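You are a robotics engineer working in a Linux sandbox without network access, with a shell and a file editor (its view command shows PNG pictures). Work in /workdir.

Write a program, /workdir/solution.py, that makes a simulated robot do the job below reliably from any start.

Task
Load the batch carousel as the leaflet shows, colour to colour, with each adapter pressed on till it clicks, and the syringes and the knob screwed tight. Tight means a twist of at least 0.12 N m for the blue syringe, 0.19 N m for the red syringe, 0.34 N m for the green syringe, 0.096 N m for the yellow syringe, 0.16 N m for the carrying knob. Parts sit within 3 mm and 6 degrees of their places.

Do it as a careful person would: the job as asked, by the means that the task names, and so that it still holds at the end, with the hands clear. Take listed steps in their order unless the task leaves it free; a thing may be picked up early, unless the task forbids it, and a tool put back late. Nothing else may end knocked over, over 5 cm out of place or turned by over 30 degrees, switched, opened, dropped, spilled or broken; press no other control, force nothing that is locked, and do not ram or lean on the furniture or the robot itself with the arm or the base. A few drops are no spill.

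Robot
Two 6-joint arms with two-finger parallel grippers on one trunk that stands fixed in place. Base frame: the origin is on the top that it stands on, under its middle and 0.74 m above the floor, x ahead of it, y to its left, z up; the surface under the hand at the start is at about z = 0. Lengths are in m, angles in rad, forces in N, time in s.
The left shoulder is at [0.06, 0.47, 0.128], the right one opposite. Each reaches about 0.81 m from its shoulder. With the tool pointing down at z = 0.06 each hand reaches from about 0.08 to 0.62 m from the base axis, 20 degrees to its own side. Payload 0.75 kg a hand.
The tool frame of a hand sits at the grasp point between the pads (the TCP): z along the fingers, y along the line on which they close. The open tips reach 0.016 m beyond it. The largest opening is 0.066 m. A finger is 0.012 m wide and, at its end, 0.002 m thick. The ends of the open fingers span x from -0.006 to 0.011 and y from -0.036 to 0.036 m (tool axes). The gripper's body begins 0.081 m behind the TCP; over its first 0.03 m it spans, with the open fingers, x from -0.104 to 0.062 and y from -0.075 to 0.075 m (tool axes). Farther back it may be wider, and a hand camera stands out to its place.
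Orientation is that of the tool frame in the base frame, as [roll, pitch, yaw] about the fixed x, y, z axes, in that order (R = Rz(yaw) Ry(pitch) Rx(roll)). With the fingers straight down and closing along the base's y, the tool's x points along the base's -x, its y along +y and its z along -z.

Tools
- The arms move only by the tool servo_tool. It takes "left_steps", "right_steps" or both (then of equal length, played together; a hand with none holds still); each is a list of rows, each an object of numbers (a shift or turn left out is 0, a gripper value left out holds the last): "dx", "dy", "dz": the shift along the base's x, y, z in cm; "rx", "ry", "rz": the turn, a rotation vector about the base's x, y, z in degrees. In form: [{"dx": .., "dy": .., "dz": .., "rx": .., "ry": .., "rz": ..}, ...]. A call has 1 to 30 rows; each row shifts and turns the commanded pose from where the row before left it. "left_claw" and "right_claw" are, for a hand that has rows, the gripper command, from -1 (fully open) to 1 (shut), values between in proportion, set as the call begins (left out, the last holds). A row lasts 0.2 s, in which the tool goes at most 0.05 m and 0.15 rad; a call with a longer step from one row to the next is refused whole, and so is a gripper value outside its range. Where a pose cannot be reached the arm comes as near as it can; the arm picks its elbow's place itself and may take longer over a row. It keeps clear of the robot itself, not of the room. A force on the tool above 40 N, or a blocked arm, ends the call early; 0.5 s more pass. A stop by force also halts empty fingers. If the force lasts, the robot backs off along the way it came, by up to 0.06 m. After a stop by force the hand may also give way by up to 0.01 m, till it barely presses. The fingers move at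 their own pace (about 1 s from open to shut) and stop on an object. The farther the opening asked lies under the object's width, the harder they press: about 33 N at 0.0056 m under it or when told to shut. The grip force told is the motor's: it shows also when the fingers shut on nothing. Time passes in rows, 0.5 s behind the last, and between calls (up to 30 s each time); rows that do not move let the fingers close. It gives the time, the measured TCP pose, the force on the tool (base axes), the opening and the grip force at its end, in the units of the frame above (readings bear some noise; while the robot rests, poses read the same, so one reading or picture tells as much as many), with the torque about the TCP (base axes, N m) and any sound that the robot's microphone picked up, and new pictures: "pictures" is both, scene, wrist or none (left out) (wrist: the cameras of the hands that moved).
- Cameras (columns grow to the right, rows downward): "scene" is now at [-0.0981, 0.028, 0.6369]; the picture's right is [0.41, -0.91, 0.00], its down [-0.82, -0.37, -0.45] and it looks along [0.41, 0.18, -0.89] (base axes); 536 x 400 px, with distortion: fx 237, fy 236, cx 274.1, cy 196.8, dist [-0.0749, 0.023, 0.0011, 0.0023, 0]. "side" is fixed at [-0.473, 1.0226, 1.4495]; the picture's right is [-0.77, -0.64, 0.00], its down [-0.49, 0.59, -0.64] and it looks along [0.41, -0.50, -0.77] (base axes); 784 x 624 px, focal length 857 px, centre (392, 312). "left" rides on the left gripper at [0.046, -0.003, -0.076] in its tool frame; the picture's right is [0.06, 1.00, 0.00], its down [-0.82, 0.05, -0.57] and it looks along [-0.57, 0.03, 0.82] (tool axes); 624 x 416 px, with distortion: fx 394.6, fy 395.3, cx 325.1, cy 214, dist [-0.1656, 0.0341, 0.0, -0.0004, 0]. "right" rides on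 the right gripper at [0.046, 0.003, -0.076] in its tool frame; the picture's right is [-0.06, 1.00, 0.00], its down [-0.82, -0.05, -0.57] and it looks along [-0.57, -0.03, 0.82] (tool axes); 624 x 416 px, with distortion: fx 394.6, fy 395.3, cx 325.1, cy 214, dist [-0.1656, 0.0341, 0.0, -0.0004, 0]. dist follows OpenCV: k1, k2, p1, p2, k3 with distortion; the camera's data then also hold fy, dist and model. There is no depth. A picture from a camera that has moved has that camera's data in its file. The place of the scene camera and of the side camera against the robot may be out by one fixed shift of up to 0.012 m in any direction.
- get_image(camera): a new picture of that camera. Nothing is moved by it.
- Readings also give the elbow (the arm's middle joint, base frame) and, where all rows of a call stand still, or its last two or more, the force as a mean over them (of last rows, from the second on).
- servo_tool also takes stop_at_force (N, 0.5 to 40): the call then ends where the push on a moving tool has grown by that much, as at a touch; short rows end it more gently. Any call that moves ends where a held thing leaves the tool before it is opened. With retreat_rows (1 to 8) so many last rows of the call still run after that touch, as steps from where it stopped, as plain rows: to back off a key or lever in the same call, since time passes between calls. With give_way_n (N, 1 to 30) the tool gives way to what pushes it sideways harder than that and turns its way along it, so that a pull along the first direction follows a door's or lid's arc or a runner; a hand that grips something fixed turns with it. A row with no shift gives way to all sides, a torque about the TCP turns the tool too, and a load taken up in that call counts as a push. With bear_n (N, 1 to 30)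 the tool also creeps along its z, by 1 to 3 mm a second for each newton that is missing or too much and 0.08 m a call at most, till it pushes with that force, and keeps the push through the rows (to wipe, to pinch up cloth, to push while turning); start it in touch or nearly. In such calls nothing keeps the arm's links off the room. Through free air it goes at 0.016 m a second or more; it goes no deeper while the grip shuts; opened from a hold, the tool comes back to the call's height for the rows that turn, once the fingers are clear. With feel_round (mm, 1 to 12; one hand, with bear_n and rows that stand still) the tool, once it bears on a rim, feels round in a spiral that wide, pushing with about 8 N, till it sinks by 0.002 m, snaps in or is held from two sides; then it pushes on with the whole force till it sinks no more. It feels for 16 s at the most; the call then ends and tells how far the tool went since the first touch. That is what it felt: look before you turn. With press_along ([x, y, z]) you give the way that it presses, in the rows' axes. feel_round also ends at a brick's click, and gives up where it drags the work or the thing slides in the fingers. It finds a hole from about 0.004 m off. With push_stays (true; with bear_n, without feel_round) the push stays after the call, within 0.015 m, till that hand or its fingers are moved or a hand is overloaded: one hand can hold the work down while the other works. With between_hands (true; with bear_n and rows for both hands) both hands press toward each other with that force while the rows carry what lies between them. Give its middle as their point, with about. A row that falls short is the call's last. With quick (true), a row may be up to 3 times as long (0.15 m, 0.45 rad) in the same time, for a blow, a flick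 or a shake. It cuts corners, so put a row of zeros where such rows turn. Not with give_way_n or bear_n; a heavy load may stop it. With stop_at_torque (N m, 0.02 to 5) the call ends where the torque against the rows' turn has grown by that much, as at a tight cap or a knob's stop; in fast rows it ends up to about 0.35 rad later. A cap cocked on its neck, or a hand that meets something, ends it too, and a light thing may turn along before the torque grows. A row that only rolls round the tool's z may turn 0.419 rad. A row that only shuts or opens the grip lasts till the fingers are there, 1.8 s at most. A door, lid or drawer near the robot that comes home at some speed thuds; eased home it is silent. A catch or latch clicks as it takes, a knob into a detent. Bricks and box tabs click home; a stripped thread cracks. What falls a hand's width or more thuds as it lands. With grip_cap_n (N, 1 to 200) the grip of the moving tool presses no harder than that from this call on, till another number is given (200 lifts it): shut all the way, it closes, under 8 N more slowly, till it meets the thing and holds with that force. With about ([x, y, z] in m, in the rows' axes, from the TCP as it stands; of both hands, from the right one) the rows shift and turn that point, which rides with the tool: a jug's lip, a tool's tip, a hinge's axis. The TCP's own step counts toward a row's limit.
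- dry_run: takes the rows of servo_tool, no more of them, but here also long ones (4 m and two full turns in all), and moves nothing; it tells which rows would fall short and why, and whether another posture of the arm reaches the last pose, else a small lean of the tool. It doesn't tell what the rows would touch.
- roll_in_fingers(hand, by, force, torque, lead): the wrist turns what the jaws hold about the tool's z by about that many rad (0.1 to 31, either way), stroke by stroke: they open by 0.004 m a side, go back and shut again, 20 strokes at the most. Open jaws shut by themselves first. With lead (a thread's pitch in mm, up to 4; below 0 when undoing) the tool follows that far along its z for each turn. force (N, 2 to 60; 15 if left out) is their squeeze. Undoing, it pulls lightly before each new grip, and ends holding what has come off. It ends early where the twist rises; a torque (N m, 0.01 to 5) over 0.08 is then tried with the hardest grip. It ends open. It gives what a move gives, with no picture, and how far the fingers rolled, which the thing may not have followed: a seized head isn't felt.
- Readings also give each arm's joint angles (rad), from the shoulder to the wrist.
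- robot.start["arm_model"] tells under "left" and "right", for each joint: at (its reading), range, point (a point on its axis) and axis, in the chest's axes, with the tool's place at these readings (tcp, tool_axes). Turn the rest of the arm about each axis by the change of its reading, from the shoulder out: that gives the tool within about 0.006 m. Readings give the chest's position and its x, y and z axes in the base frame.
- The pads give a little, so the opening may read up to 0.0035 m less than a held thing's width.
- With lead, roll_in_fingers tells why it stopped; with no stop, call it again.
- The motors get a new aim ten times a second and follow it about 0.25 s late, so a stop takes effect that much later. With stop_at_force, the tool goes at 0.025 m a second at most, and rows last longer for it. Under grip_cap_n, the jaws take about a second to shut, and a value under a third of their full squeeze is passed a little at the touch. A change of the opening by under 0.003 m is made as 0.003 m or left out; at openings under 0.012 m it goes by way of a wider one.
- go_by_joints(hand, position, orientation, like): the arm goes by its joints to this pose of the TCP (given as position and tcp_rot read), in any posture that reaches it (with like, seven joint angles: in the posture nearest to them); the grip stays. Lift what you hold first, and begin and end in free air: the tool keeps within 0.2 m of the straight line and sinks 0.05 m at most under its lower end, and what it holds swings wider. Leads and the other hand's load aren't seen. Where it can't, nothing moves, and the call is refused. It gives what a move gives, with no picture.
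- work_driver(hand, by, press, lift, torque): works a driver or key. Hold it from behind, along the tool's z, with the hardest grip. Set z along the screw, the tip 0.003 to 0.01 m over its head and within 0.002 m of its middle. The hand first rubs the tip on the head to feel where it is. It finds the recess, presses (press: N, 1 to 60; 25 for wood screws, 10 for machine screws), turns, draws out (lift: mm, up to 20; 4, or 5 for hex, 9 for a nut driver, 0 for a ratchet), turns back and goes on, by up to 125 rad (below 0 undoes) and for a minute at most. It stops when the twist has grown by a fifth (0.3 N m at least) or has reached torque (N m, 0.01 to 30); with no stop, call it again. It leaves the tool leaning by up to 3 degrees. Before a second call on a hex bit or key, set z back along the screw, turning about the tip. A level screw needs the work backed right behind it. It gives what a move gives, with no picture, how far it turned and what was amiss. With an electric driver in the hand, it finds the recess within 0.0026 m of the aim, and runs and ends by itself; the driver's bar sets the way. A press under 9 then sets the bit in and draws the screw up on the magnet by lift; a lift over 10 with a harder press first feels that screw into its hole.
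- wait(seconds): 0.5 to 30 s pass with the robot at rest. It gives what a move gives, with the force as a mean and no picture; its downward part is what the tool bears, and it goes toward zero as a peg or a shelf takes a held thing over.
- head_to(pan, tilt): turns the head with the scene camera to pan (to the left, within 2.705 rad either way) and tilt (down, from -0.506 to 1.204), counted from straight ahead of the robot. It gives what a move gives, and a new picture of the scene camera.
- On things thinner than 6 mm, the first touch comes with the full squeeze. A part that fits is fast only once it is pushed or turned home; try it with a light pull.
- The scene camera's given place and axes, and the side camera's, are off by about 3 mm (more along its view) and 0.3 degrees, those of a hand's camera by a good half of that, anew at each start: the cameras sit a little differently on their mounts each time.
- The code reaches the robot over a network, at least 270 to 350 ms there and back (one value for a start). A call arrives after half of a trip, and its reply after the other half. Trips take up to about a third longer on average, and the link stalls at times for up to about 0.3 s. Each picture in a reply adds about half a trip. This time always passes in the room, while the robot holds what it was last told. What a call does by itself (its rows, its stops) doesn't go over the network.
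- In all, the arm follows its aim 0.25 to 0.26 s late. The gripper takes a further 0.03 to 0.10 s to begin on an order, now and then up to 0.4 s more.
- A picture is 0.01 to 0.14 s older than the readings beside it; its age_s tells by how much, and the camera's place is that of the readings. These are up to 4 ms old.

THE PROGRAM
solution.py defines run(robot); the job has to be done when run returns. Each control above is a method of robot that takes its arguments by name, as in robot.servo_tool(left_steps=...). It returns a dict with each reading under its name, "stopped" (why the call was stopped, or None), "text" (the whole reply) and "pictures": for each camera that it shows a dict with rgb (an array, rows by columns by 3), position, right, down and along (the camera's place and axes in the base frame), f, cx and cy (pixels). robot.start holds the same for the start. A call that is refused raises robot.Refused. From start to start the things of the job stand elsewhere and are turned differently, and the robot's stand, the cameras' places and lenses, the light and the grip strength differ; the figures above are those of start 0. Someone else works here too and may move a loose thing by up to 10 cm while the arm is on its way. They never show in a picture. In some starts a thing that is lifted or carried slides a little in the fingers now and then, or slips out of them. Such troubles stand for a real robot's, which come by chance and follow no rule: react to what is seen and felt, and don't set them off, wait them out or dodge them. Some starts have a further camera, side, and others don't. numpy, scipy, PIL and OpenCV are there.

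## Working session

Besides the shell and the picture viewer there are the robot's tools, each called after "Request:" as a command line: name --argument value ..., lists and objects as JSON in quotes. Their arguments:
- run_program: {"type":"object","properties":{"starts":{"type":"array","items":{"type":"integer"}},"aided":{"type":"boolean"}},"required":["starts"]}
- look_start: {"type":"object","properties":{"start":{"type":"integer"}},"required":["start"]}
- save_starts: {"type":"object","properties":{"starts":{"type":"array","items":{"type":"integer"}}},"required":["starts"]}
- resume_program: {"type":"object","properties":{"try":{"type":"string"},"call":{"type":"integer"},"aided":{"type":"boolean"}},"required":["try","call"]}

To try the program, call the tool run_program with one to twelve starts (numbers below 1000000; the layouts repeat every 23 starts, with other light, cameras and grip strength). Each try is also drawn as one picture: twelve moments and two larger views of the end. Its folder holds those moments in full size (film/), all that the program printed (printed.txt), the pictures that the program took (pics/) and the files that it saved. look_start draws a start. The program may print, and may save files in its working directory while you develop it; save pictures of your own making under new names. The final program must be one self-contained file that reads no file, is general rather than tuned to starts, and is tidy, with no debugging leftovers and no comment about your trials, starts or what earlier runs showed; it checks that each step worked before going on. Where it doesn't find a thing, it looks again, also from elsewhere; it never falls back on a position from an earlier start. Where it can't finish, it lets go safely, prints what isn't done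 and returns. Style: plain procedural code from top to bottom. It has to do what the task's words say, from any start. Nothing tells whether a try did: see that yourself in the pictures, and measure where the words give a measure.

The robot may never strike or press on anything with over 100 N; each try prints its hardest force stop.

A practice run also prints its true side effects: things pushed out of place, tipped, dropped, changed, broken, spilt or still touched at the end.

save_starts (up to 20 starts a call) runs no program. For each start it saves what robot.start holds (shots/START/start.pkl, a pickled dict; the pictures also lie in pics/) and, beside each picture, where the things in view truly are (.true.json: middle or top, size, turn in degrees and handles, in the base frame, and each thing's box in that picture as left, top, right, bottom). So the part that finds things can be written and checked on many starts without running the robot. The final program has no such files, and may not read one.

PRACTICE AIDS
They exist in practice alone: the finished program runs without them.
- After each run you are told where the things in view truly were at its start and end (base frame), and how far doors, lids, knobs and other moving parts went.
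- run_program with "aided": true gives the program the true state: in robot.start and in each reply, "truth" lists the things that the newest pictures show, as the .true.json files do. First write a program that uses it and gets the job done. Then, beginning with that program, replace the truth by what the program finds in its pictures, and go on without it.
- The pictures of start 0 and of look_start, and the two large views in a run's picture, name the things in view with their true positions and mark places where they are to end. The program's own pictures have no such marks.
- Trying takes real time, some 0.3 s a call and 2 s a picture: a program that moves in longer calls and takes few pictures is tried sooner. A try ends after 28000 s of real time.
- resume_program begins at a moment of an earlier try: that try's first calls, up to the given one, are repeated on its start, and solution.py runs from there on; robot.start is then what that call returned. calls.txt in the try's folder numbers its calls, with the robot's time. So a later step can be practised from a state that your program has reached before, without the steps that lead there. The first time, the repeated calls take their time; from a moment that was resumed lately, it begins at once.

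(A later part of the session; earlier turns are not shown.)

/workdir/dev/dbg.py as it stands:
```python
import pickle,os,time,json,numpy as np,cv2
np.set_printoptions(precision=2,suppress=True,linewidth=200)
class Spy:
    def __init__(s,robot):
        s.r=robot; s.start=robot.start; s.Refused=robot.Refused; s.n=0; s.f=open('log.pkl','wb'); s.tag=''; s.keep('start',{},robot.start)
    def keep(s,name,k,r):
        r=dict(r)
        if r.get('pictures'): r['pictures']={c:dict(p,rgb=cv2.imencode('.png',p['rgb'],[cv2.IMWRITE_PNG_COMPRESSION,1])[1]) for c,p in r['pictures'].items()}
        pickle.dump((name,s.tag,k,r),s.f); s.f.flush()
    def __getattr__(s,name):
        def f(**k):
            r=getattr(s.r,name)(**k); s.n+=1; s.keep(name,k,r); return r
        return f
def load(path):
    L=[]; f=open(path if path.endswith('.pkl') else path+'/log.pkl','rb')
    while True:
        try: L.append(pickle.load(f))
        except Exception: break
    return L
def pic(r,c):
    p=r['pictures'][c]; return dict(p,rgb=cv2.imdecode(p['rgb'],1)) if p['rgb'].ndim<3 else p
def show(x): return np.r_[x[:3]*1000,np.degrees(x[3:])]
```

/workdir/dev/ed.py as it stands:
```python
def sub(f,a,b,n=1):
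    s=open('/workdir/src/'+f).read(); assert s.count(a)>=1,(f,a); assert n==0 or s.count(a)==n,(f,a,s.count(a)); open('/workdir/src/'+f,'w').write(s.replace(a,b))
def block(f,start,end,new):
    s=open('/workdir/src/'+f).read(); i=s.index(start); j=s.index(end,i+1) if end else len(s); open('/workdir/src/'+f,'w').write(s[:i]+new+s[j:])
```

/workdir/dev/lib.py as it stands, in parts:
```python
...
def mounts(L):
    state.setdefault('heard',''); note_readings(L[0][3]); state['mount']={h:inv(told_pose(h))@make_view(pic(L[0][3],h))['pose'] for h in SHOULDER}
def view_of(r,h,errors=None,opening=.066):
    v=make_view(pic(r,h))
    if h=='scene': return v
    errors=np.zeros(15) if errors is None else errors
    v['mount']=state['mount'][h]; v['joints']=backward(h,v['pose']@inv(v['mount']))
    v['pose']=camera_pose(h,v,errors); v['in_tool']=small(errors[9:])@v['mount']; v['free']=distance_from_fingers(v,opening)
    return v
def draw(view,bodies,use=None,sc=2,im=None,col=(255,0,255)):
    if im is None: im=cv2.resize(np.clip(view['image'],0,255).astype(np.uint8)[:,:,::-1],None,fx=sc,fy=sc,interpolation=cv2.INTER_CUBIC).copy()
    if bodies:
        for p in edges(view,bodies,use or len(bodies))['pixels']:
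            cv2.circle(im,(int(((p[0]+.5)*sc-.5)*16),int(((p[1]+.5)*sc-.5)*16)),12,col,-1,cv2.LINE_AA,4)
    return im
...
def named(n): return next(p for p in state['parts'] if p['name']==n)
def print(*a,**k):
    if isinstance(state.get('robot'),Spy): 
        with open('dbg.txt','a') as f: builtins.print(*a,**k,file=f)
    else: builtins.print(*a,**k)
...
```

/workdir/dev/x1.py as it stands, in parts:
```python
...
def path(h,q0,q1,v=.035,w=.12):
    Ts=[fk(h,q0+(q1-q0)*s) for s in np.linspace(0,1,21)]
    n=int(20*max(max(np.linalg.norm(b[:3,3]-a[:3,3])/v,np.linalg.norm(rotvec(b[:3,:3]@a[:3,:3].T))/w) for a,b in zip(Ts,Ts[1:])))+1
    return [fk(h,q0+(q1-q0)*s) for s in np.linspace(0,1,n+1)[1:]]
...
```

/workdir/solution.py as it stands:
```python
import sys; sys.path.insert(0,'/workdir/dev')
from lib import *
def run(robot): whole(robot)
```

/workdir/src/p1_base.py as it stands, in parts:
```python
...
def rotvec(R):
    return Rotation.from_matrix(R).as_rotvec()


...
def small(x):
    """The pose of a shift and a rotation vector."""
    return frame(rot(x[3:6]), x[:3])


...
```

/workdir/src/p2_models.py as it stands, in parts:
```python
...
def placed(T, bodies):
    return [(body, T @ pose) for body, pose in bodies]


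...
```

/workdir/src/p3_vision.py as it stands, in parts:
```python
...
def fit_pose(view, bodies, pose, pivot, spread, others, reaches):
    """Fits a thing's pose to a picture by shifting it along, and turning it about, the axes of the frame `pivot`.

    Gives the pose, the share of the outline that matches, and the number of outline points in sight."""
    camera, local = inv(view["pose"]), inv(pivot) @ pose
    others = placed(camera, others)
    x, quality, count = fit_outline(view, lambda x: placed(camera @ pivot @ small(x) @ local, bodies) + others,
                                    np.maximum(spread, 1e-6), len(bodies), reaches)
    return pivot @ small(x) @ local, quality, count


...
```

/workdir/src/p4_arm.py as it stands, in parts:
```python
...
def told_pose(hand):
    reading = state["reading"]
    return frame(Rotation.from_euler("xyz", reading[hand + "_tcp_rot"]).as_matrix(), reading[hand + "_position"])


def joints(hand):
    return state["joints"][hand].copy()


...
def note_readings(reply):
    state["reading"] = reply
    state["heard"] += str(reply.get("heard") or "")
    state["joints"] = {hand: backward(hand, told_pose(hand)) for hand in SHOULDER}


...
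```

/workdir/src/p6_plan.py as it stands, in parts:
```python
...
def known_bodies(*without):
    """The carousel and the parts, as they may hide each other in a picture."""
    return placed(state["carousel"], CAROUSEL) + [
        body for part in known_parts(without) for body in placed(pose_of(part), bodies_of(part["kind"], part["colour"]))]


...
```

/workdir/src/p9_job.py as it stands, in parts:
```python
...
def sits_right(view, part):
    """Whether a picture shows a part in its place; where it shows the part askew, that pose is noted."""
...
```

```bash
cd /workdir; for d in runs/02[5-9]* runs/03*; do python3 - "$d" <<'E'
import sys,os,time,glob
d=sys.argv[1]
try:
    t0=os.path.getmtime(d+'/solution.py'); t1=os.path.getmtime(d+'/printed.txt'); t2=os.path.getmtime(d+'/film')
    L=open(d+'/calls.txt').read().strip().split('\n')
    print(d,time.strftime('%H:%M:%S',time.gmtime(t0)),'real',round(t1-t0),'film',round(t2-t1),'calls',len(L),'last:',L[-1][:50],'pics',len(glob.glob(d+'/pics/*.png')))
except Exception as e: print(d,e)
E
done; head -5 runs/035_start16/calls.txt; cut -c1-170 runs/035_start16/dbg.txt | tail -n +331
```

```text
runs/025_start0 13:01:12 real 3024 film 97 calls 845 last: 845 2170.8 s servo_tool pics 203
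runs/025_start12 13:01:14 real 4190 film 132 calls 1041 last: 1041 2918.9 s servo_tool pics 239
runs/025_start14 13:01:13 real 3506 film 105 calls 1052 last: 1052 2449.9 s servo_tool pics 197
runs/026_start0 14:26:30 real 231 film 19 calls 117 last: 117 251.3 s wait pics 4
runs/026_start14 14:26:30 real 221 film 17 calls 110 last: 110 244.7 s wait pics 4
runs/027_start14 14:31:59 real 442 film 22 calls 219 last: 219 377.1 s get_image pics 113
runs/028_start14 14:41:13 real 236 film 16 calls 83 last: 83 276.4 s servo_tool pics 4
runs/029_start14 14:47:07 real 2866 film 116 calls 1025 last: 1025 2299.1 s get_image pics 1
runs/030_start14 15:38:29 real 493 film 93 calls 1181 last: 1181 2533.2 s get_image pics 5
runs/031_start16 16:01:45 real 1928 film 79 calls 704 last: 704 1547.2 s servo_tool pics 162
runs/032_start16 16:37:19 real 186 film 11 calls 333 last: 333 103.6 s dry_run pics 4
runs/033_start16 16:44:27 real 1 film 81 calls 137 last: 137 50.3 s dry_run pics 4
runs/034_start16 16:46:55 real 1 film 69 calls 99 last: 99 39.9 s dry_run pics 4
runs/035_start16 16:48:38 real 4876 film 134 calls 1313 last: 1313 2849.0 s get_image pics 369
1 3.0 s servo_tool
2 5.6 s servo_tool
3 6.9 s head_to
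4 10.4 s servo_tool
5 10.7 s get_image
   seated green syringe [ 0.  0.  0.  0. -0.  0.] 0.0 0.0 0 0.0
   carousel [ 0.1 -1.2 -0.3] [0.93] 29
   seated green syringe [-0.2 -1.3 -0.2  0.1 -0.2  0. ] 0.75 0.75 16 0.49
   carousel [ 0.7 -0.9  0.2] [0.96] 26
   seated green syringe [-0.  -0.8 -0.4 -0.2 -0.1 -0. ] 0.82 0.82 28 0.71
yellow syringe 1084 2326
   see yellow syringe [-1.6 -2.4  0.9] 10.3 90.0 0.82 264
   pick right cost 0.05 slant 0.0 open 31 1089
   see yellow syringe [ 0.1 -0.3  0.1] 10.4 90.0 0.82 332
   held [-0.3  1.8 -0.2  0.  -0.2  0.8] 0.67 0.71 338 width 0.0157 32.7
   meet [263. -24. 227.] [145.  45.] 0.28 1098
   held [ 0.5  0.1 -0.4 -0.   0.2 -0.1] 0.57 0.57 320 width 0.0154 33.2
   air [ 2.6  1.9 -5.2 -2.   0.  -0. ] 0.45 173
   air [-0.2 -0.6  0.5  1.4 -0.8  0. ] 0.5 219
   held [-0.3  0.6  1.4  0.7  0.  -0. ] 0.66 0.66 184 width 0.0157 32.9
   held [-0.   0.   0.  -0.1  0.   0. ] 0.72 0.72 148 width 0.0157 32.7
   carousel [-0.6 -0.2  0.1] [0.76] 79
   host [-0.1  0.3 -0. ] 0.78 9
   errs [2.1 0.8 0.9 1.5 0.9 1.  1.6]
   entered [1.7 1.9 5. ] [1.1, -1.5, 5.0] snap
   lowered [1.  1.2 5. ] [-0.5, 0.4, 6.7] snap 1123
   line [1.  1.2 5. ] 0.9 [-0.5, 0.4, 6.7]
   threaded [-1.6  0.9  2.8] [-2.6, 6.9, 2.6] 1125
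   lifted 0.85 0.3
   meet [ 232. -118.  239.] [79. 61.] 0.23 1129
   detour left 3 0.1 [ 20. 114.]
   held [-0.1  0.   0.1 -1.   0.8  0. ] 0.78 0.77 320 width 0.0157 32.7
   air [ 2.   0.6  0.1 -0.  -1.  -0.3] 0.63 387
   air [ 0.1 -0.  -0.5 -0.  -0.5 -0.1] 0.65 453
   bottomed 0 -82.0 1142
   twists [0.0, -0.04, 0.14, 0.4] 0.0157 0.027 snap 1151
   held [-0.1 -0.   0.   0.1 -0.2 -0. ] 0.82 0.82 330 width 0.0157 33.2
   meet [350.  51. 190.] [82. 48.] 0.24 1154
   held [ 0.1  0.  -0.1 -0.  -0.1  0. ] 0.83 0.83 324 width 0.0157 32.4
   foot [ 1.4  0.1 -2.1 -0.7  0.2  0. ] 1.3 0.93 113
   foot [ 0.3  1.5 -2.3 -0.8 -0.   0. ] 0.6 0.93 115
   foot [-1.7  0.6 -2.2 -0.4 -0.4  0. ] 0.4 0.87 112
   foot [-1.6 -1.2 -2.1 -0.   0.3 -0. ] 1.5 0.95 109
   foot at [ -0.3  -1.  -68.9]
   held [ 0.1  0.   0.   0.1  0.  -0. ] 0.79 0.8 248 width 0.0157 32.7
   carousel [-1.1 -0.4  0.3] [0.83] 24
   host [ 0. -0. -0.] 0.0 0
   errs [2.  0.9 1.2 1.3 1.  1.6 0.8]
   entered [ 1.1  0.2 15. ] [2.2, -4.8, 1.0] snap
   lowered [1.1 1.5 2.1] [2.6, -4.3, 9.1] snap 1180
   held [-0.1 -0.   0.  -0.3  0.1  0. ] 0.82 0.81 244 width 0.0157 32.4
   line [-0.   1.   2.3] 0.4 [2.6, -4.3, 9.1]
   carousel [-1.6  0.3  0.8] [0.65, 0.67] 84
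   seated yellow syringe [-1.1  0.9  0.8  0.  -0.6 -0. ] 0.87 0.91 23 0.59
   carousel [-0.8 -0.2  0.1] [0.82] 49
   seated yellow syringe [ 0.  0.  0.  0. -0.  0.] 0.0 0.0 0 0.0
   carousel [-0.2  0.2 -0.2] [0.71] 65
   seated yellow syringe [-0.5  1.2  0.2 -0.  -0.4 -0. ] 0.75 0.82 16 0.88
red syringe 1190 2559
   see red syringe [-0.8 -1.8  2.8] 12.2 90.0 0.8 271
   pick right cost 0.15 slant 0.0 open 31 1193
   see red syringe [-0.4 -0.3  0.2] 12.3 90.0 0.82 338
   held [-0.1  0.4  0.2 -0.  -0.   0.3] 0.65 0.69 322 width 0.0154 32.7
   meet [263. -24. 227.] [145.  45.] 0.28 1206
   held [ 0.3  0.  -0.3 -0.   0.1  0. ] 0.59 0.58 305 width 0.0154 33.2
   air [ 2.   2.  -4.4 -0.6 -0.5  0. ] 0.45 163
   air [ 0.5 -0.2  0.2  0.1 -0.3  0. ] 0.5 224
   held [-0.6 -0.7  1.   0.5 -0.  -0. ] 0.68 0.68 178 width 0.0157 33.1
   detour left 3 0.17 [220.  28.]
   held [-0.  0.  0. -0.  0.  0.] 0.7 0.71 150 width 0.0157 32.7
   carousel [-0.5 -0.3  0.5] [0.68, 0.7] 50
   host [-0.1 -0.1  0.1] 0.8 10
   errs [1.4 0.9 1.  1.4 0.9 1.1 1. ]
   entered [0.2 0.9 5.4] [5.5, -3.7, 7.9] snap
   lowered [0.4 1.2 5. ] [-2.0, 1.6, 9.6] snap 1234
   line [0.4 1.2 5. ] 0.9 [-2.0, 1.6, 9.6]
   threaded [0.2 1.5 2.9] [6.8, -6.3, 11.6] 1236
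   lifted 0.89 0.33
   meet [ 232. -118.  239.] [79. 61.] 0.23 1240
   detour left 4 1.29 [ 19. 112.]
   held [-0.6  0.   0.7 -0.5 -0.4 -0. ] 0.73 0.75 298 width 0.0157 33.0
   air [ 1.4  1.1 -1.2 -0.  -0.6 -0.1] 0.62 383
   air [ 0.1 -0.   0.2  0.  -0.2 -0. ] 0.64 449
   bottomed 0 -83.0 1255
   twists [0.0, 0.12, 0.28, 0.25, 0.42] 0.0157 0.0275 snap 1267
   held [ 0.2 -0.  -0.3  0.  -0.9  0. ] 0.74 0.72 300 width 0.0157 33.5
   meet [350.  51. 190.] [82. 48.] 0.24 1270
   held [ 0.1  0.1 -0.2  0.  -0.1  0. ] 0.77 0.76 293 width 0.0157 32.9
   foot [ 2.1 -0.1 -2.3  0.4  1.2  0. ] 0.5 0.94 110
   foot [ 0.1  1.2 -2.3  0.2  0.7 -0. ] 0.5 0.91 112
   foot [-1.2  0.1 -2.4  0.8  0.7  0. ] 1.4 0.93 113
   foot [-1.2 -1.3 -2.4  1.   0.7 -0. ] 2.0 0.94 113
   foot at [ -0.9  -0.1 -68.9]
   detour left 4 1.12 [54. 29.]
   held [ 0.1 -0.1 -0.2 -0.  -0.  -0. ] 0.73 0.73 262 width 0.0157 33.2
   carousel [ 0.1 -0.5  0.2] [0.73] 33
   host [ 0. -0.  0.] 0.0 0
   errs [3.3 1.9 1.  2.3 1.6 1.  0.9]
   entered [ 0.2  0.9 13.9] [0.5, -1.2, 0.0] snap
   lowered [0.1 1.2 2.4] [-0.4, 0.3, 5.6] snap 1298
   held [ 0.  -0.1 -0.1  0.4 -0.1  0. ] 0.75 0.75 236 width 0.0157 33.0
   line [-0.6  0.2  2.5] 0.3 [-0.4, 0.3, 5.6]
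   carousel [-1.4 -0.8 -0.2] [0.65, 0.64] 148
   seated red syringe [-0.7 -0.4  0.5  0.6 -0.2  0. ] 0.87 0.92 15 0.91
   carousel [-1.2 -0.1  0.2] [0.79] 87
   seated knob [ 0.  0.  0.  0. -0.  0.] 0.0 0.0 0 0.0
   carousel [-1.2 -0.1  0.2] [0.79] 87
   seated yellow syringe [-0.4  0.7  0.3  0.2 -0.4 -0. ] 0.75 0.74 20 0.6
   carousel [-1.2 -0.1  0.2] [0.79] 87
   seated green syringe [ 0.2 -0.5  0.   0.  -0.   0. ] 0.8 0.62 15 0.15
   carousel [-1.2 -0.1  0.2] [0.79] 87
   seated red syringe [-1.4  0.   0.3  0.2 -0.3 -0. ] 0.76 0.69 17 0.65
   carousel [-0.9  0.3  0.5] [0.7, 0.72] 130
   seated knob [ 0.  0.  0.  0. -0.  0.] 0.0 0.0 0 0.0
   carousel [-0.9  0.3  0.5] [0.7, 0.72] 130
   seated yellow syringe [-0.5  0.8  0.3 -0.2 -0.1 -0. ] 0.83 0.82 66 0.88
   carousel [-0.9  0.3  0.5] [0.7, 0.72] 130
   seated green syringe [ 0.3 -0.6  0.4 -0.3 -0.   0. ] 0.9 0.9 29 0.69
   carousel [-0.9  0.3  0.5] [0.7, 0.72] 130
   seated red syringe [-1.   0.1 -0.  -0.  -0.1 -0. ] 1.0 1.0 11 0.88
   carousel [-0.6 -0.4  0.1] [0.83] 87
   seated knob [-0.5 -0.6 -0.5  0.2 -0.2  0. ] 1.0 1.0 8 0.0
   carousel [-0.6  0.3  0.5] [0.67, 0.67] 132
   seated knob [ 0.  0.  0.  0. -0.  0.] 0.0 0.0 0 0.0
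   carousel [-0.7 -0.4 -0.4] [0.7] 101
   seated knob [-0.5 -0.5 -0.8 -0.  -0.2 -0. ] 0.0 0.0 0 0.0
the knob does not sit right
```

```bash
cd /workdir; for d in runs/006* runs/01[5-9]* runs/02[0-4]*; do python3 - "$d" <<'E'
import sys,os,time,glob
d=sys.argv[1]
try:
    t0=os.path.getmtime(d+'/solution.py'); t1=os.path.getmtime(d+'/printed.txt'); t2=os.path.getmtime(d+'/film')
    L=open(d+'/calls.txt').read().strip().split('\n')
    print(d,time.strftime('%H:%M:%S',time.gmtime(t0)),'real',round(t1-t0),'film',round(t2-t1),'calls',len(L),'last:',L[-1][:50],'pics',len(glob.glob(d+'/pics/*.png')))
except Exception as e: print(d,e)
E
done; python3 - <<'E'
import sys; sys.path.insert(0,'/workdir/dev')
import collections
L=[l.split() for l in open('/workdir/runs/035_start16/calls.txt')]
t=0; c=collections.Counter(); n=collections.Counter()
for l in L:
    c[l[3]]+=float(l[1])-t; n[l[3]]+=1; t=float(l[1])
print(c,n)
E
```

```text
runs/006_start10 10:02:22 real 148 film 46 calls 63 last: 63 204.2 s servo_tool pics 25
runs/006_start17 10:02:24 real 166 film 28 calls 62 last: 62 203.5 s servo_tool pics 25
runs/006_start28 10:02:24 real 52 film 7 calls 16 last: 16 48.0 s servo_tool pics 16
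runs/006_start5 10:02:23 real 51 film 7 calls 16 last: 16 48.9 s servo_tool pics 16
runs/015_start0 11:10:14 real 4 film 5 calls 2 last: 2 4.9 s wait pics 4
runs/015_start1 11:10:12 real 4 film 6 calls 2 last: 2 4.9 s wait pics 4
runs/015_start11 11:10:14 real 4 film 5 calls 2 last: 2 5.0 s wait pics 4
runs/015_start12 11:09:55 real 4 film 6 calls 2 last: 2 5.0 s wait pics 4
runs/015_start13 11:09:35 real 4 film 6 calls 2 last: 2 4.7 s wait pics 4
runs/015_start14 11:09:53 real 4 film 6 calls 2 last: 2 5.1 s wait pics 4
runs/015_start15 11:09:55 real 4 film 6 calls 2 last: 2 5.1 s wait pics 4
runs/015_start3 11:09:36 real 4 film 6 calls 2 last: 2 5.0 s wait pics 4
runs/015_start4 11:10:12 real 4 film 6 calls 2 last: 2 5.0 s wait pics 4
runs/015_start6 11:09:36 real 4 film 6 calls 2 last: 2 4.9 s wait pics 4
runs/015_start8 11:09:53 real 4 film 6 calls 2 last: 2 5.0 s wait pics 4
runs/015_start9 11:09:36 real 4 film 6 calls 2 last: 2 5.0 s wait pics 4
runs/016_start17 11:14:56 real 569 film 37 calls 400 last: 400 745.9 s servo_tool pics 21
runs/017_start23 11:29:08 real 99 film 32 calls 59 last: 59 118.4 s servo_tool pics 31
runs/017_start24 11:28:30 real 91 film 37 calls 59 last: 59 115.2 s servo_tool pics 31
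runs/017_start25 11:28:29 real 95 film 38 calls 59 last: 59 114.2 s servo_tool pics 31
runs/017_start26 11:28:48 real 87 film 34 calls 57 last: 57 108.6 s servo_tool pics 30
runs/017_start27 11:29:08 real 97 film 31 calls 59 last: 59 114.7 s servo_tool pics 31
runs/017_start28 11:29:05 real 95 film 31 calls 59 last: 59 115.6 s servo_tool pics 31
runs/017_start29 11:28:30 real 96 film 37 calls 59 last: 59 115.7 s servo_tool pics 31
runs/017_start30 11:29:10 real 94 film 30 calls 59 last: 59 112.6 s servo_tool pics 31
runs/017_start31 11:28:49 real 99 film 34 calls 59 last: 59 117.0 s servo_tool pics 31
runs/017_start32 11:28:46 real 92 film 34 calls 59 last: 59 115.0 s servo_tool pics 31
runs/017_start33 11:28:29 real 97 film 38 calls 59 last: 59 119.8 s servo_tool pics 31
runs/017_start34 11:28:47 real 91 film 34 calls 59 last: 59 113.2 s servo_tool pics 31
runs/018_start12 11:57:42 real 392 film 36 calls 110 last: 110 251.2 s get_image pics 42
runs/018_start14 11:57:43 real 305 film 31 calls 72 last: 72 186.0 s servo_tool pics 35
runs/019_start12 12:08:16 real 265 film 35 calls 104 last: 104 239.8 s get_image pics 3
runs/020_start12 12:14:18 real 206 film 41 calls 148 last: 148 360.5 s get_image pics 11
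runs/021_start14 12:20:19 real 542 film 38 calls 151 last: 151 396.3 s get_image pics 49
runs/022_start14 12:30:57 real 555 film 38 calls 192 last: 192 468.8 s get_image pics 22
runs/023_start14 12:41:47 real 490 film 53 calls 388 last: 388 742.1 s get_image pics 22
runs/024_start14 12:51:34 real 363 film 44 calls 287 last: 287 663.2 s get_image pics 17
Counter({'servo_tool': 2623.2000000000035, 'wait': 110.30000000000189, 'get_image': 103.09999999999457, 'dry_run': 11.100000000000136, 'head_to': 1.3000000000000007}) Counter({'servo_tool': 845, 'get_image': 364, 'wait': 80, 'dry_run': 23, 'head_to': 1})
```

```bash
cd /workdir; cat runs/035_start16/printed.txt | cut -c1-400; cat > dev/u1.py <<'E'
from lib import *
L=load('/workdir/runs/035_start16')
state.update(pickle.load(open('/workdir/runs/035_start16/state_444.pkl','rb')))
mounts(L)
idx=[i for i in range(425,444) if L[i][0]=='get_image']
print([(i,L[i][1]) for i in idx])
named('blue vial')['seated']=True
ims=[]
for i in idx[-4:]:
    v=view_of(L[i][3],'left',state['errors']['left'])
    b=placed(inv(v['pose']),known_bodies())
    print(len(b))
    ims.append(draw(v,b,sc=1.5))
cv2.imwrite('/workdir/v/a.png',np.vstack([np.hstack(ims[:2]),np.hstack(ims[2:])]))
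E
cd dev; python3 u1.py
```

```text
ile "/workdir/dev/lib.py", line 39, in whole
    try: job_run(Spy(robot))
         ~~~~~~~^^^^^^^^^^^^
  File "/workdir/src/p9_job.py", line 436, in run
    if attempt(get_ready) and not attempt(load_carousel):
                                  ~~~~~~~^^^^^^^^^^^^^^^
  File "/workdir/dev/lib.py", line 36, in attempt
    return _attempt(*a)
  File "/workdir/src/p9_job.py", line 347, in attempt
    action(*arguments)
    ~~~~~~^^^^^^^^^^^^
  File "/workdir/src/p9_job.py", line 417, in load_carousel
    look_over()
    ~~~~~~~~~^^
  File "/workdir/src/p9_job.py", line 394, in look_over
    attempt(confirm, part)
    ~~~~~~~^^^^^^^^^^^^^^^
  File "/workdir/dev/lib.py", line 35, in attempt
    if len(state["troubles"])>state.get("most",10): raise KeyError("too many troubles")
                                                    ^^^^^^^^^^^^^^^^^^^^^^^^^^^^^^^^^^^
KeyError: 'too many troubles'

left over ['knob', 'blue vial', 'blue adapter', 'blue syringe'] cpu 196 troubles ['443 the blue vial does not sit right', '471 the blue vial does not sit right', '521 the blue vial is nowhere to be seen', '570 the blue vial is nowhere to be seen', '619 the blue vial is nowhere to be seen', '668 the blue vial is nowhere to be seen', '717 the blue vial is nowhere to be seen', '766 the blue vial is n
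[(426, 'held blue vial'), (433, 'held blue vial'), (437, 'seated blue vial'), (439, 'look'), (441, 'look'), (443, 'look')]
27
27
27
27
```

View /workdir/v/a.png

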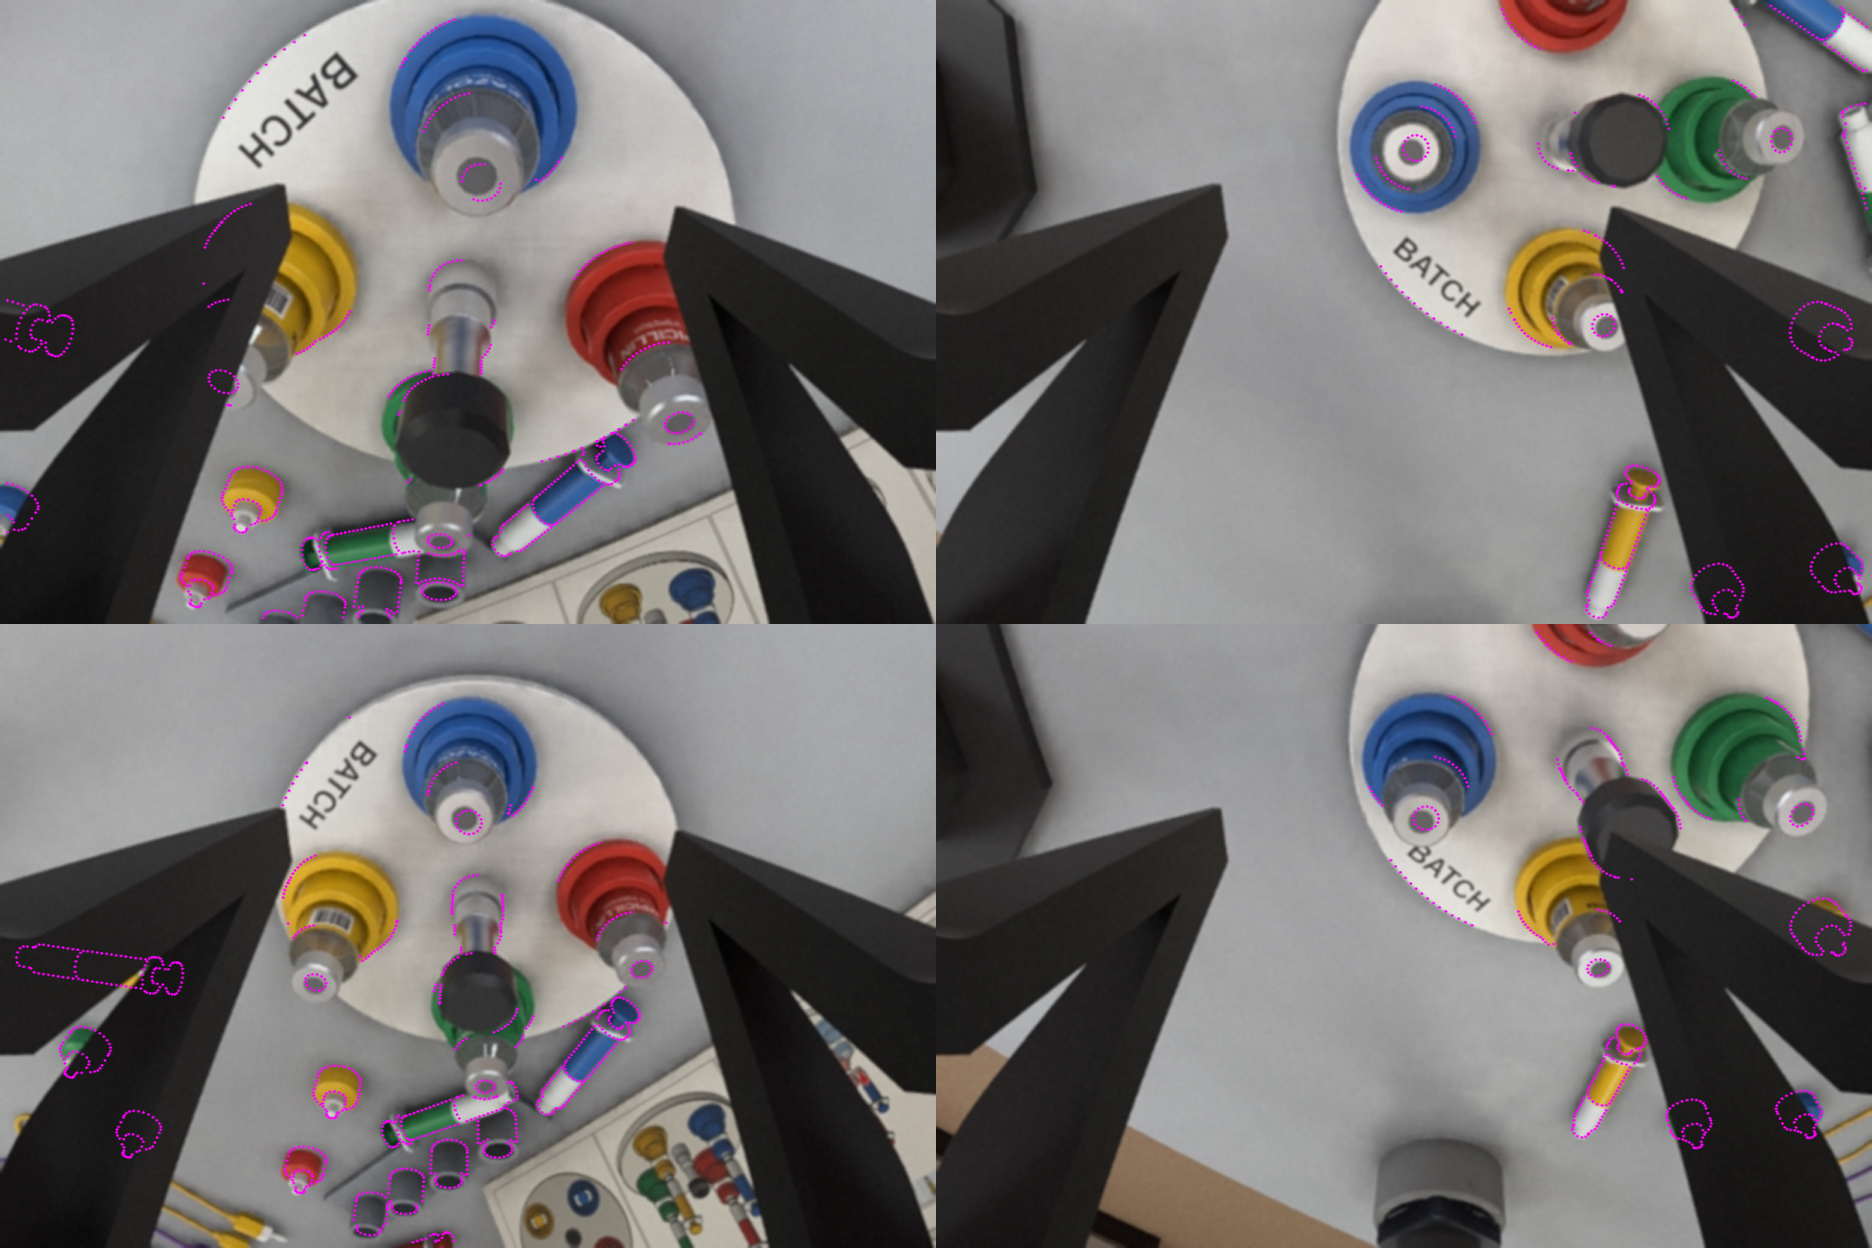

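```bash
cd /workdir; python3 - <<'E'
import pickle,numpy as np
for n in (67,218,336,387,413,444,851):
    R=pickle.load(open(f'runs/035_start16/state_{n}.pkl','rb'))['carousel'][:3,:3]; print(n,np.abs(R@R.T-np.eye(3)).max())
E
python3 dev/lg.py 2>&1 | tail -1; cat dev/lg.py; cat dev/lay.py; grep -n "" runs/035_start16/calls.txt | sed -n '965,1045p' | awk '{print $2,$4}' | tr '\n' ' ' | cut -c1-600
```

```text
67 2.220446049250313e-16
218 4.436562228704588e-12
336 2.3578138258484316e-06
387 0.0001909503473521701
413 0.0017173873909952508
444 0.005142910859503136
851 0.015350882109484099
IndexError: list index out of range
import pickle,sys,cv2,numpy as np
# usage: lg.py log out cols scale cam idx...
sys.path.insert(0,"dev"); from dbg import load,pic
L=load(sys.argv[1]);out=sys.argv[2];cols=int(sys.argv[3]);sc=float(sys.argv[4]);cams=sys.argv[5].split(',')
idx=[]
for a in sys.argv[6:]:
    if '-' in a: x,y=a.split('-'); idx+=range(int(x),min(int(y)+1,len(L)))
    else: idx.append(int(a))
ims=[]
for i in idx:
    for cam in cams:
        p=L[i][3].get('pictures',{}).get(cam)
        if p is None: continue
        p=pic(L[i][3],cam)
        im=cv2.resize(p['rgb'][:,:,::-1],None,fx=sc,fy=sc,interpolation=cv2.INTER_CUBIC if sc>1 else cv2.INTER_AREA).copy()
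        cv2.putText(im,f'{i} {L[i][1]}',(3,14),0,0.5,(0,255,255),1); ims.append(im)
H=max(i.shape[0] for i in ims);W=max(i.shape[1] for i in ims)
ims=[np.pad(i,((0,H-i.shape[0]),(0,W-i.shape[1]),(0,0))) for i in ims]
while len(ims)%cols: ims.append(ims[0]*0)
cv2.imwrite(out,np.vstack([np.hstack(ims[r:r+cols]) for r in range(0,len(ims),cols)]))
from lib import *
def truths(s):
    T={}
    for f in glob.glob(f'/workdir/shots/{s}/pics/*.true.json'):
        d=json.load(open(f)); d=d if isinstance(d,list) else d.get('things',d)
        for t in d: T[t['name']]=t
    return T
def layout(s):
    T=truths(s); c=T['batch carousel']
    state.update(carousel=frame(rot_z(np.radians(c['yaw'])),[*c['centre'][:2],0]),sockets=[],upright=np.zeros((0,3)),parts=[])
    for n,t in T.items():
        w=n.split()
        if w[0] not in COLOURS: continue
        kind=w[-1]; p=new_part(kind,w[0])
        if kind=='syringe' and t['centre'][2]<.04:
            R=rot_z(np.radians(t['yaw']))@rot_y(np.pi/2); p['pose']=frame(R,np.array(t['centre'])-R[:,2]*.049)
        else: p['pose']=frame(None,[*t['centre'][:2],0.008*(kind=='syringe')])
        state['parts'].append(p)
2129.9 servo_tool 2131.3 servo_tool 2141.7 servo_tool 2146.1 servo_tool 2147.3 servo_tool 2148.6 wait 2149.9 wait 2151.1 servo_tool 2152.3 wait 2153.6 wait 2154.8 servo_tool 2156.1 wait 2157.4 wait 2158.6 servo_tool 2159.9 wait 2161.2 wait 2162.3 servo_tool 2163.6 wait 2164.9 wait 2166.1 servo_tool 2167.4 wait 2168.7 wait 2169.9 servo_tool 2171.2 wait 2172.4 wait 2173.6 servo_tool 2174.9 wait 2176.2 wait 2177.4 servo_tool 2178.7 wait 2179.9 wait 2181.2 servo_tool 2182.4 wait 2183.7 wait 2184.9 servo_tool 2186.2 wait 2187.5 wait 2188.7 servo_tool 2190.0 wait 2191.2 wait 2192.5 servo_tool 2193.7
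```

```bash
cd /workdir; python3 - <<'E'
import sys; sys.path.insert(0,'dev')
from ed import *
sub('p3_vision.py','    return pivot @ small(x) @ local, quality, count','    return small(six(pivot @ small(x) @ local)), quality, count')
E
cat > dev/u2.py <<'E'
from lib import *
L=load(sys.argv[1]); a,b=map(int,sys.argv[2].split('-'))
state['heard']=''
T0=None
for i in range(a,b):
    n,tg,k,r=L[i]
    if 'left_position' not in r: continue
    note_readings(r); Tl,Tr=told_pose('left'),told_pose('right')
    if T0 is None: T0=Tl,Tr
    z=Tl[:3,2]; p=Tl[:3,3]
    tl=np.array(r['left_ft_torque'])@z
    tr=(np.array(r['right_ft_torque'])+np.cross(Tr[:3,3]-p,r['right_contact_force']))@z
    print(i,n[:5],round(r['time'],1),'q6',np.degrees(joints('left')[5]).round(1),'tl',round(-tl,2),'tr',round(tr,2),'Rturn',np.degrees(rotvec(Tr[:3,:3]@T0[1][:3,:3].T)@z).round(1),'Rsh',((Tr[:3,3]-T0[1][:3,3])*1000).round(1),'Lsh',((Tl[:3,3]-T0[0][:3,3])*1000).round(1),r['left_width'],r['right_width'],r['left_contact_force'],r.get('stopped') or '')
E
cd dev; python3 u2.py ../runs/035_start16 965-1046 | awk 'NR<6 || NR%3==0'
```

```text
965 servo 2129.9 q6 -133.0 tl -0.07 tr -0.03 Rturn 0.0 Rsh [0. 0. 0.] Lsh [0. 0. 0.] 0.0157 0.0505 [1.7, -1.0, 0.3] 
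966 servo 2131.3 q6 -133.0 tl -0.07 tr 0.06 Rturn 0.0 Rsh [ 0.1 -0.1  0. ] Lsh [-0.1  0.   0.1] 0.0157 0.0275 [1.5, -0.4, -0.3] 
967 servo 2141.7 q6 -12.7 tl -0.07 tr -0.02 Rturn 0.2 Rsh [ 0.7 -0.9 -0.1] Lsh [ 0.5 -1.1 -0.9] 0.0157 0.0275 [9.6, -4.8, -0.1] 
968 servo 2146.1 q6 44.1 tl -0.01 tr 0.02 Rturn 0.2 Rsh [-0.7  0.   0.5] Lsh [-0.3 -1.2  0.5] 0.0157 0.0275 [-0.9, 0.2, -0.8] stopped in row 15 (left hand): the torque grew by the amount asked; the commanded pose is now the measured one
969 servo 2147.3 q6 44.1 tl 0.22 tr 0.11 Rturn 0.1 Rsh [-0.7  0.   0.4] Lsh [-0.3 -1.2  0.5] 0.0157 0.0275 [-0.7, -0.5, -0.9] 
970 wait 2148.6 q6 44.2 tl 0.21 tr 0.1 Rturn 0.1 Rsh [-0.7  0.   0.4] Lsh [-0.3 -1.2  0.4] 0.0157 0.0275 [-1.1, 0.3, -0.1] 
973 wait 2152.3 q6 44.8 tl 0.28 tr 0.26 Rturn 0.2 Rsh [-0.5  0.   0.4] Lsh [-0.2 -1.2  0.4] 0.0157 0.0275 [0.6, -0.9, 1.7] 
976 wait 2156.1 q6 45.9 tl 0.38 tr 0.25 Rturn 0.3 Rsh [ 0.3 -0.4  0.4] Lsh [ 0.1 -1.2  0.3] 0.0157 0.0275 [0.0, 1.8, 1.4] 
979 wait 2159.9 q6 47.7 tl 0.34 tr 0.3 Rturn 0.3 Rsh [ 0.  -0.3  0.4] Lsh [-0.1 -1.2  0.3] 0.0157 0.0275 [0.7, -1.2, 2.2] 
982 wait 2163.6 q6 49.4 tl 0.31 tr 0.27 Rturn 0.3 Rsh [ 0.1 -0.3  0.4] Lsh [-0.1 -1.2  0.3] 0.0157 0.0275 [2.3, -1.1, 1.4] 
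985 wait 2167.4 q6 51.3 tl 0.31 tr 0.3 Rturn 0.3 Rsh [ 0.2 -0.4  0.3] Lsh [-0.2 -1.4  0.5] 0.0157 0.0275 [-0.4, -0.2, 0.8] 
988 wait 2171.2 q6 52.7 tl 0.34 tr 0.26 Rturn 0.3 Rsh [ 0.3 -0.4  0.2] Lsh [-0.2 -1.5  0.6] 0.0157 0.0273 [-0.4, -1.0, 0.4] 
991 wait 2174.9 q6 54.1 tl 0.4 tr 0.32 Rturn 0.3 Rsh [ 0.  -0.3  0.2] Lsh [-0.5 -1.4  0.7] 0.0157 0.0273 [-0.5, -0.6, 0.9] 
994 wait 2178.7 q6 55.7 tl 0.4 tr 0.39 Rturn 0.2 Rsh [ 0.  -0.2  0.3] Lsh [-0.5 -1.3  0.9] 0.0157 0.0273 [-4.1, 0.5, 0.3] 
997 wait 2182.4 q6 56.9 tl 0.42 tr 0.38 Rturn 0.3 Rsh [ 0.2 -0.3  0.3] Lsh [-0.4 -1.3  0.8] 0.0157 0.0273 [0.5, -0.2, 1.7] 
1000 wait 2186.2 q6 60.6 tl 0.17 tr 0.19 Rturn 0.3 Rsh [ 0.5 -0.5  0.2] Lsh [-0.4 -1.3  0.9] 0.0157 0.027 [0.5, -0.9, 0.4] 
1003 wait 2190.0 q6 61.8 tl 0.26 tr 0.2 Rturn 0.3 Rsh [ 0.5 -0.6  0. ] Lsh [-0.6 -1.5  0.9] 0.0157 0.0267 [-2.1, 0.6, 0.9] 
1006 wait 2193.7 q6 63.0 tl 0.32 tr 0.21 Rturn 0.3 Rsh [ 0.6 -0.6 -0.1] Lsh [-0.6 -1.6  1. ] 0.0157 0.0267 [-4.0, 0.6, -0.5] 
1009 wait 2197.5 q6 64.3 tl 0.38 tr 0.28 Rturn 0.3 Rsh [ 0.4 -0.5 -0.1] Lsh [-0.7 -1.7  1.1] 0.0157 0.0264 [-1.8, -1.6, -0.6] 
1012 wait 2201.3 q6 66.2 tl 0.3 tr 0.24 Rturn 0.3 Rsh [ 0.6 -0.6 -0.2] Lsh [-0.7 -1.8  1.2] 0.0157 0.0264 [0.1, 0.4, 2.0] 
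1015 wait 2205.0 q6 67.5 tl 0.28 tr 0.3 Rturn 0.3 Rsh [ 0.8 -0.8 -0.3] Lsh [-0.5 -2.2  1.2] 0.0157 0.0264 [1.1, 0.6, 2.7] 
1018 wait 2208.8 q6 68.9 tl 0.39 tr 0.27 Rturn 0.4 Rsh [ 0.8 -0.9 -0.5] Lsh [-0.6 -2.3  1.2] 0.0157 0.0264 [3.2, -2.0, 0.9] 
1021 wait 2212.5 q6 71.8 tl 0.21 tr 0.21 Rturn 0.3 Rsh [ 0.2 -0.8 -0.8] Lsh [-1.  -2.3  1.2] 0.0157 0.0258 [1.1, -1.0, 0.6] 
1024 wait 2216.2 q6 73.2 tl 0.28 tr 0.16 Rturn 0.3 Rsh [ 0.1 -0.7 -0.9] Lsh [-1.2 -2.3  1.4] 0.0157 0.0255 [0.5, -1.0, 1.1] 
1027 wait 2220.0 q6 74.3 tl 0.36 tr 0.21 Rturn 0.3 Rsh [ 0.1 -0.8 -1. ] Lsh [-1.4 -2.4  1.4] 0.0157 0.0255 [-2.4, -0.8, -0.3] 
1030 wait 2223.8 q6 75.8 tl 0.38 tr 0.25 Rturn 0.3 Rsh [-0.3 -0.5 -1. ] Lsh [-1.7 -2.4  1.6] 0.0157 0.0252 [-3.9, -1.4, 0.3] 
1033 wait 2227.5 q6 76.4 tl 0.44 tr 0.33 Rturn 0.4 Rsh [ 0.  -0.6 -0.9] Lsh [-1.5 -2.4  1.7] 0.0157 0.0252 [-0.4, -2.0, 2.3] 
1036 wait 2231.4 q6 77.8 tl 0.5 tr 0.37 Rturn 0.4 Rsh [ 0.  -0.6 -1. ] Lsh [-1.5 -2.3  1.6] 0.0157 0.0252 [2.1, -2.1, 1.2] 
1039 wait 2235.1 q6 79.9 tl 0.44 tr 0.38 Rturn 0.3 Rsh [ 0.2 -0.7 -1. ] Lsh [-1.5 -2.5  1.7] 0.0157 0.0252 [-3.9, 1.6, 2.2] 
1042 wait 2238.9 q6 80.8 tl 0.57 tr 0.39 Rturn 0.4 Rsh [ 0.7 -1.  -1.1] Lsh [-1.1 -2.7  1.5] 0.0157 0.0252 [1.7, -2.1, 1.7] 
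1045 servo 2244.1 q6 83.8 tl 0.06 tr 0.19 Rturn 0.1 Rsh [-25.  -25.   53.1] Lsh [-1.  -2.  -0.1] 0.0157 0.0391 [1.8, -1.0, -0.2] 
```

```bash
cd /workdir; grep -h "twists\|bottomed" runs/0{25,29,30,31}*/dbg.txt | cut -c1-220; python3 dev/lg.py runs/035_start16/log.pkl v/m.png 2 1.4 left,right 948-968 1140-1142
```

```text
   bottomed 6 5.0 158
   twists [0.0, 0.06, 0.2, 0.26, 0.26, 0.27, 0.3] 0.0281 0.0302  176
   bottomed 0 -66.0 712
   twists [0.0, -0.01, 0.21, 0.35] 0.0156 0.0245 snap 721
   bottomed 0 34.0 815
   twists [0.0, 0.16, 0.28] 0.0158 0.0253 snap 821
   bottomed 6 102.0 162
   twists [0.0, -0.1, 0.12, 0.39] 0.0281 0.0296  171
   bottomed 0 102.0 901
   twists [0.0, 0.04, 0.26] 0.0156 0.0261 snap 907
   bottomed 0 -57.0 1012
   twists [0.0, 0.1, 0.25, 0.25, 0.42] 0.0156 0.025 snap 1024
   bottomed 6 -4.0 157
   twists [0.0, 0.09, 0.27, 0.26, 0.18, 0.22, 0.32] 0.0279 0.0304  175
   bottomed 0 -164.0 196
   twists [0.0, -0.16, 0.17, 0.38] 0.0285 0.0304  205
   bottomed 0 -163.0 225
   twists [0.0, -0.15, 0.15, 0.35] 0.0283 0.0304  234
   bottomed 1 -16.0 750
   twists [0.0, 0.06, 0.21, 0.37, 0.44, 0.47] 0.0159 0.0252 snap 765
   bottomed 0 -57.0 933
   twists [0.0, 0.1, 0.33] 0.0159 0.0261 snap 939
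   bottomed 0 -45.0 1026
   twists [0.0, -0.01, 0.32] 0.0153 0.025 snap 1032
   bottomed 6 -2.0 189
   twists [0.0, 0.08, 0.26, 0.36] 0.0287 0.0296  198grep: runs/029*/dbg.txt: No such file or directory
grep: runs/030*/dbg.txt: No such file or directory
```

View /workdir/v/m.png

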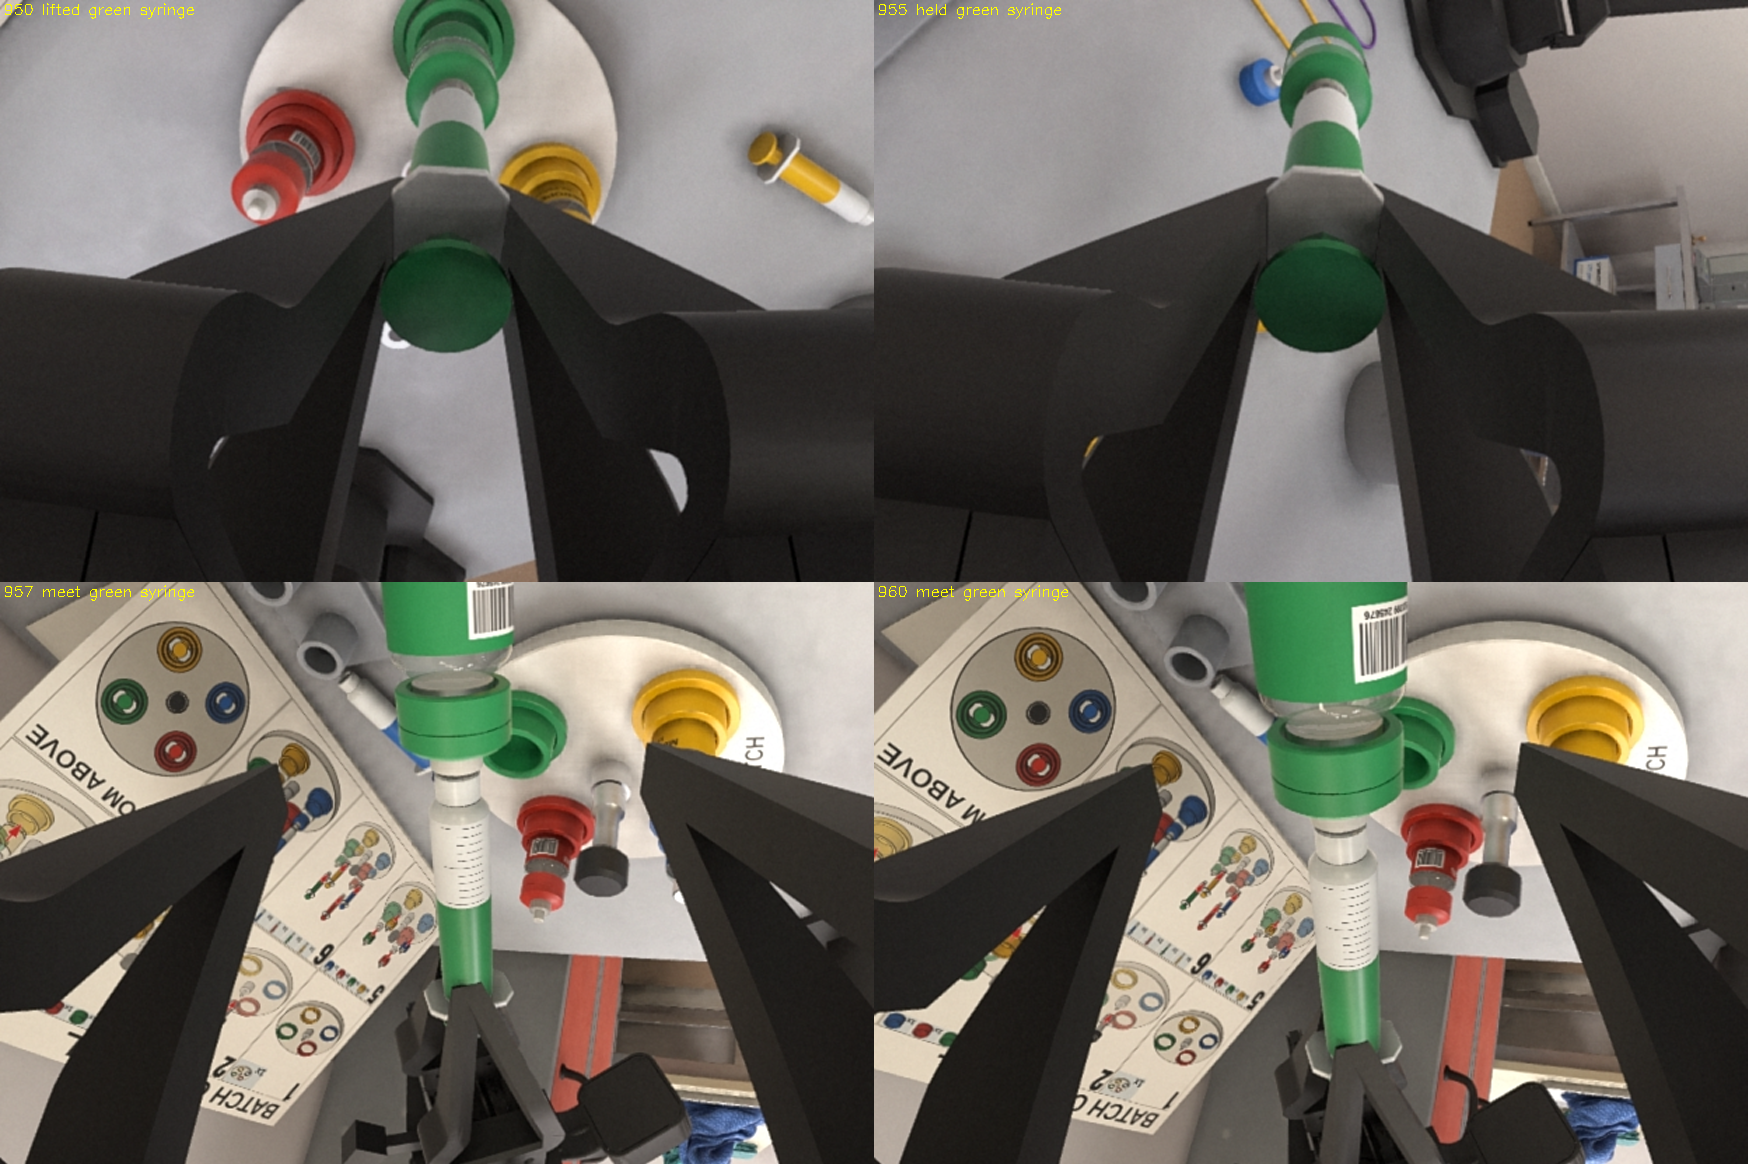

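```bash
cd /workdir; cat > dev/u3.py <<'E'
from lib import *
L=load('/workdir/runs/035_start16')
state.update(pickle.load(open('/workdir/runs/035_start16/state_1190.pkl','rb')))
mounts(L)
state['carousel']=small(six(state['carousel']))
print(show(six(state['carousel'])))
named('blue vial')['seated']=True
p=named('red syringe'); p.update(kind='stack',seated=True)
state['parts']=[q for q in state['parts'] if q['name'] not in('red vial','red adapter')]
idx=[i for i in range(1299,len(L)) if L[i][0]=='get_image' and 'held' not in L[i][1]]
ims=[]
for i in idx:
    v=view_of(L[i][3],'left',state['errors']['left'])
    print(i,L[i][1])
    for n in ('knob','green syringe','red syringe','yellow syringe','blue vial','blue cup'): sits_right(v,named(n))
    ims.append(draw(v,placed(inv(v['pose']),known_bodies()),sc=1.5))
cv2.imwrite('/workdir/v/a.png',np.vstack([np.hstack(ims[:2]),np.hstack(ims[2:4])]))
E
cd dev; /usr/bin/time -v python3 u3.py 2>&1 | grep -v "^\s[A-LN-Z]\|Minor\|Major" | awk '!/carousel/ || !s[$NF]++'
```

```text
bash: line 196: /usr/bin/time: No such file or directory
```

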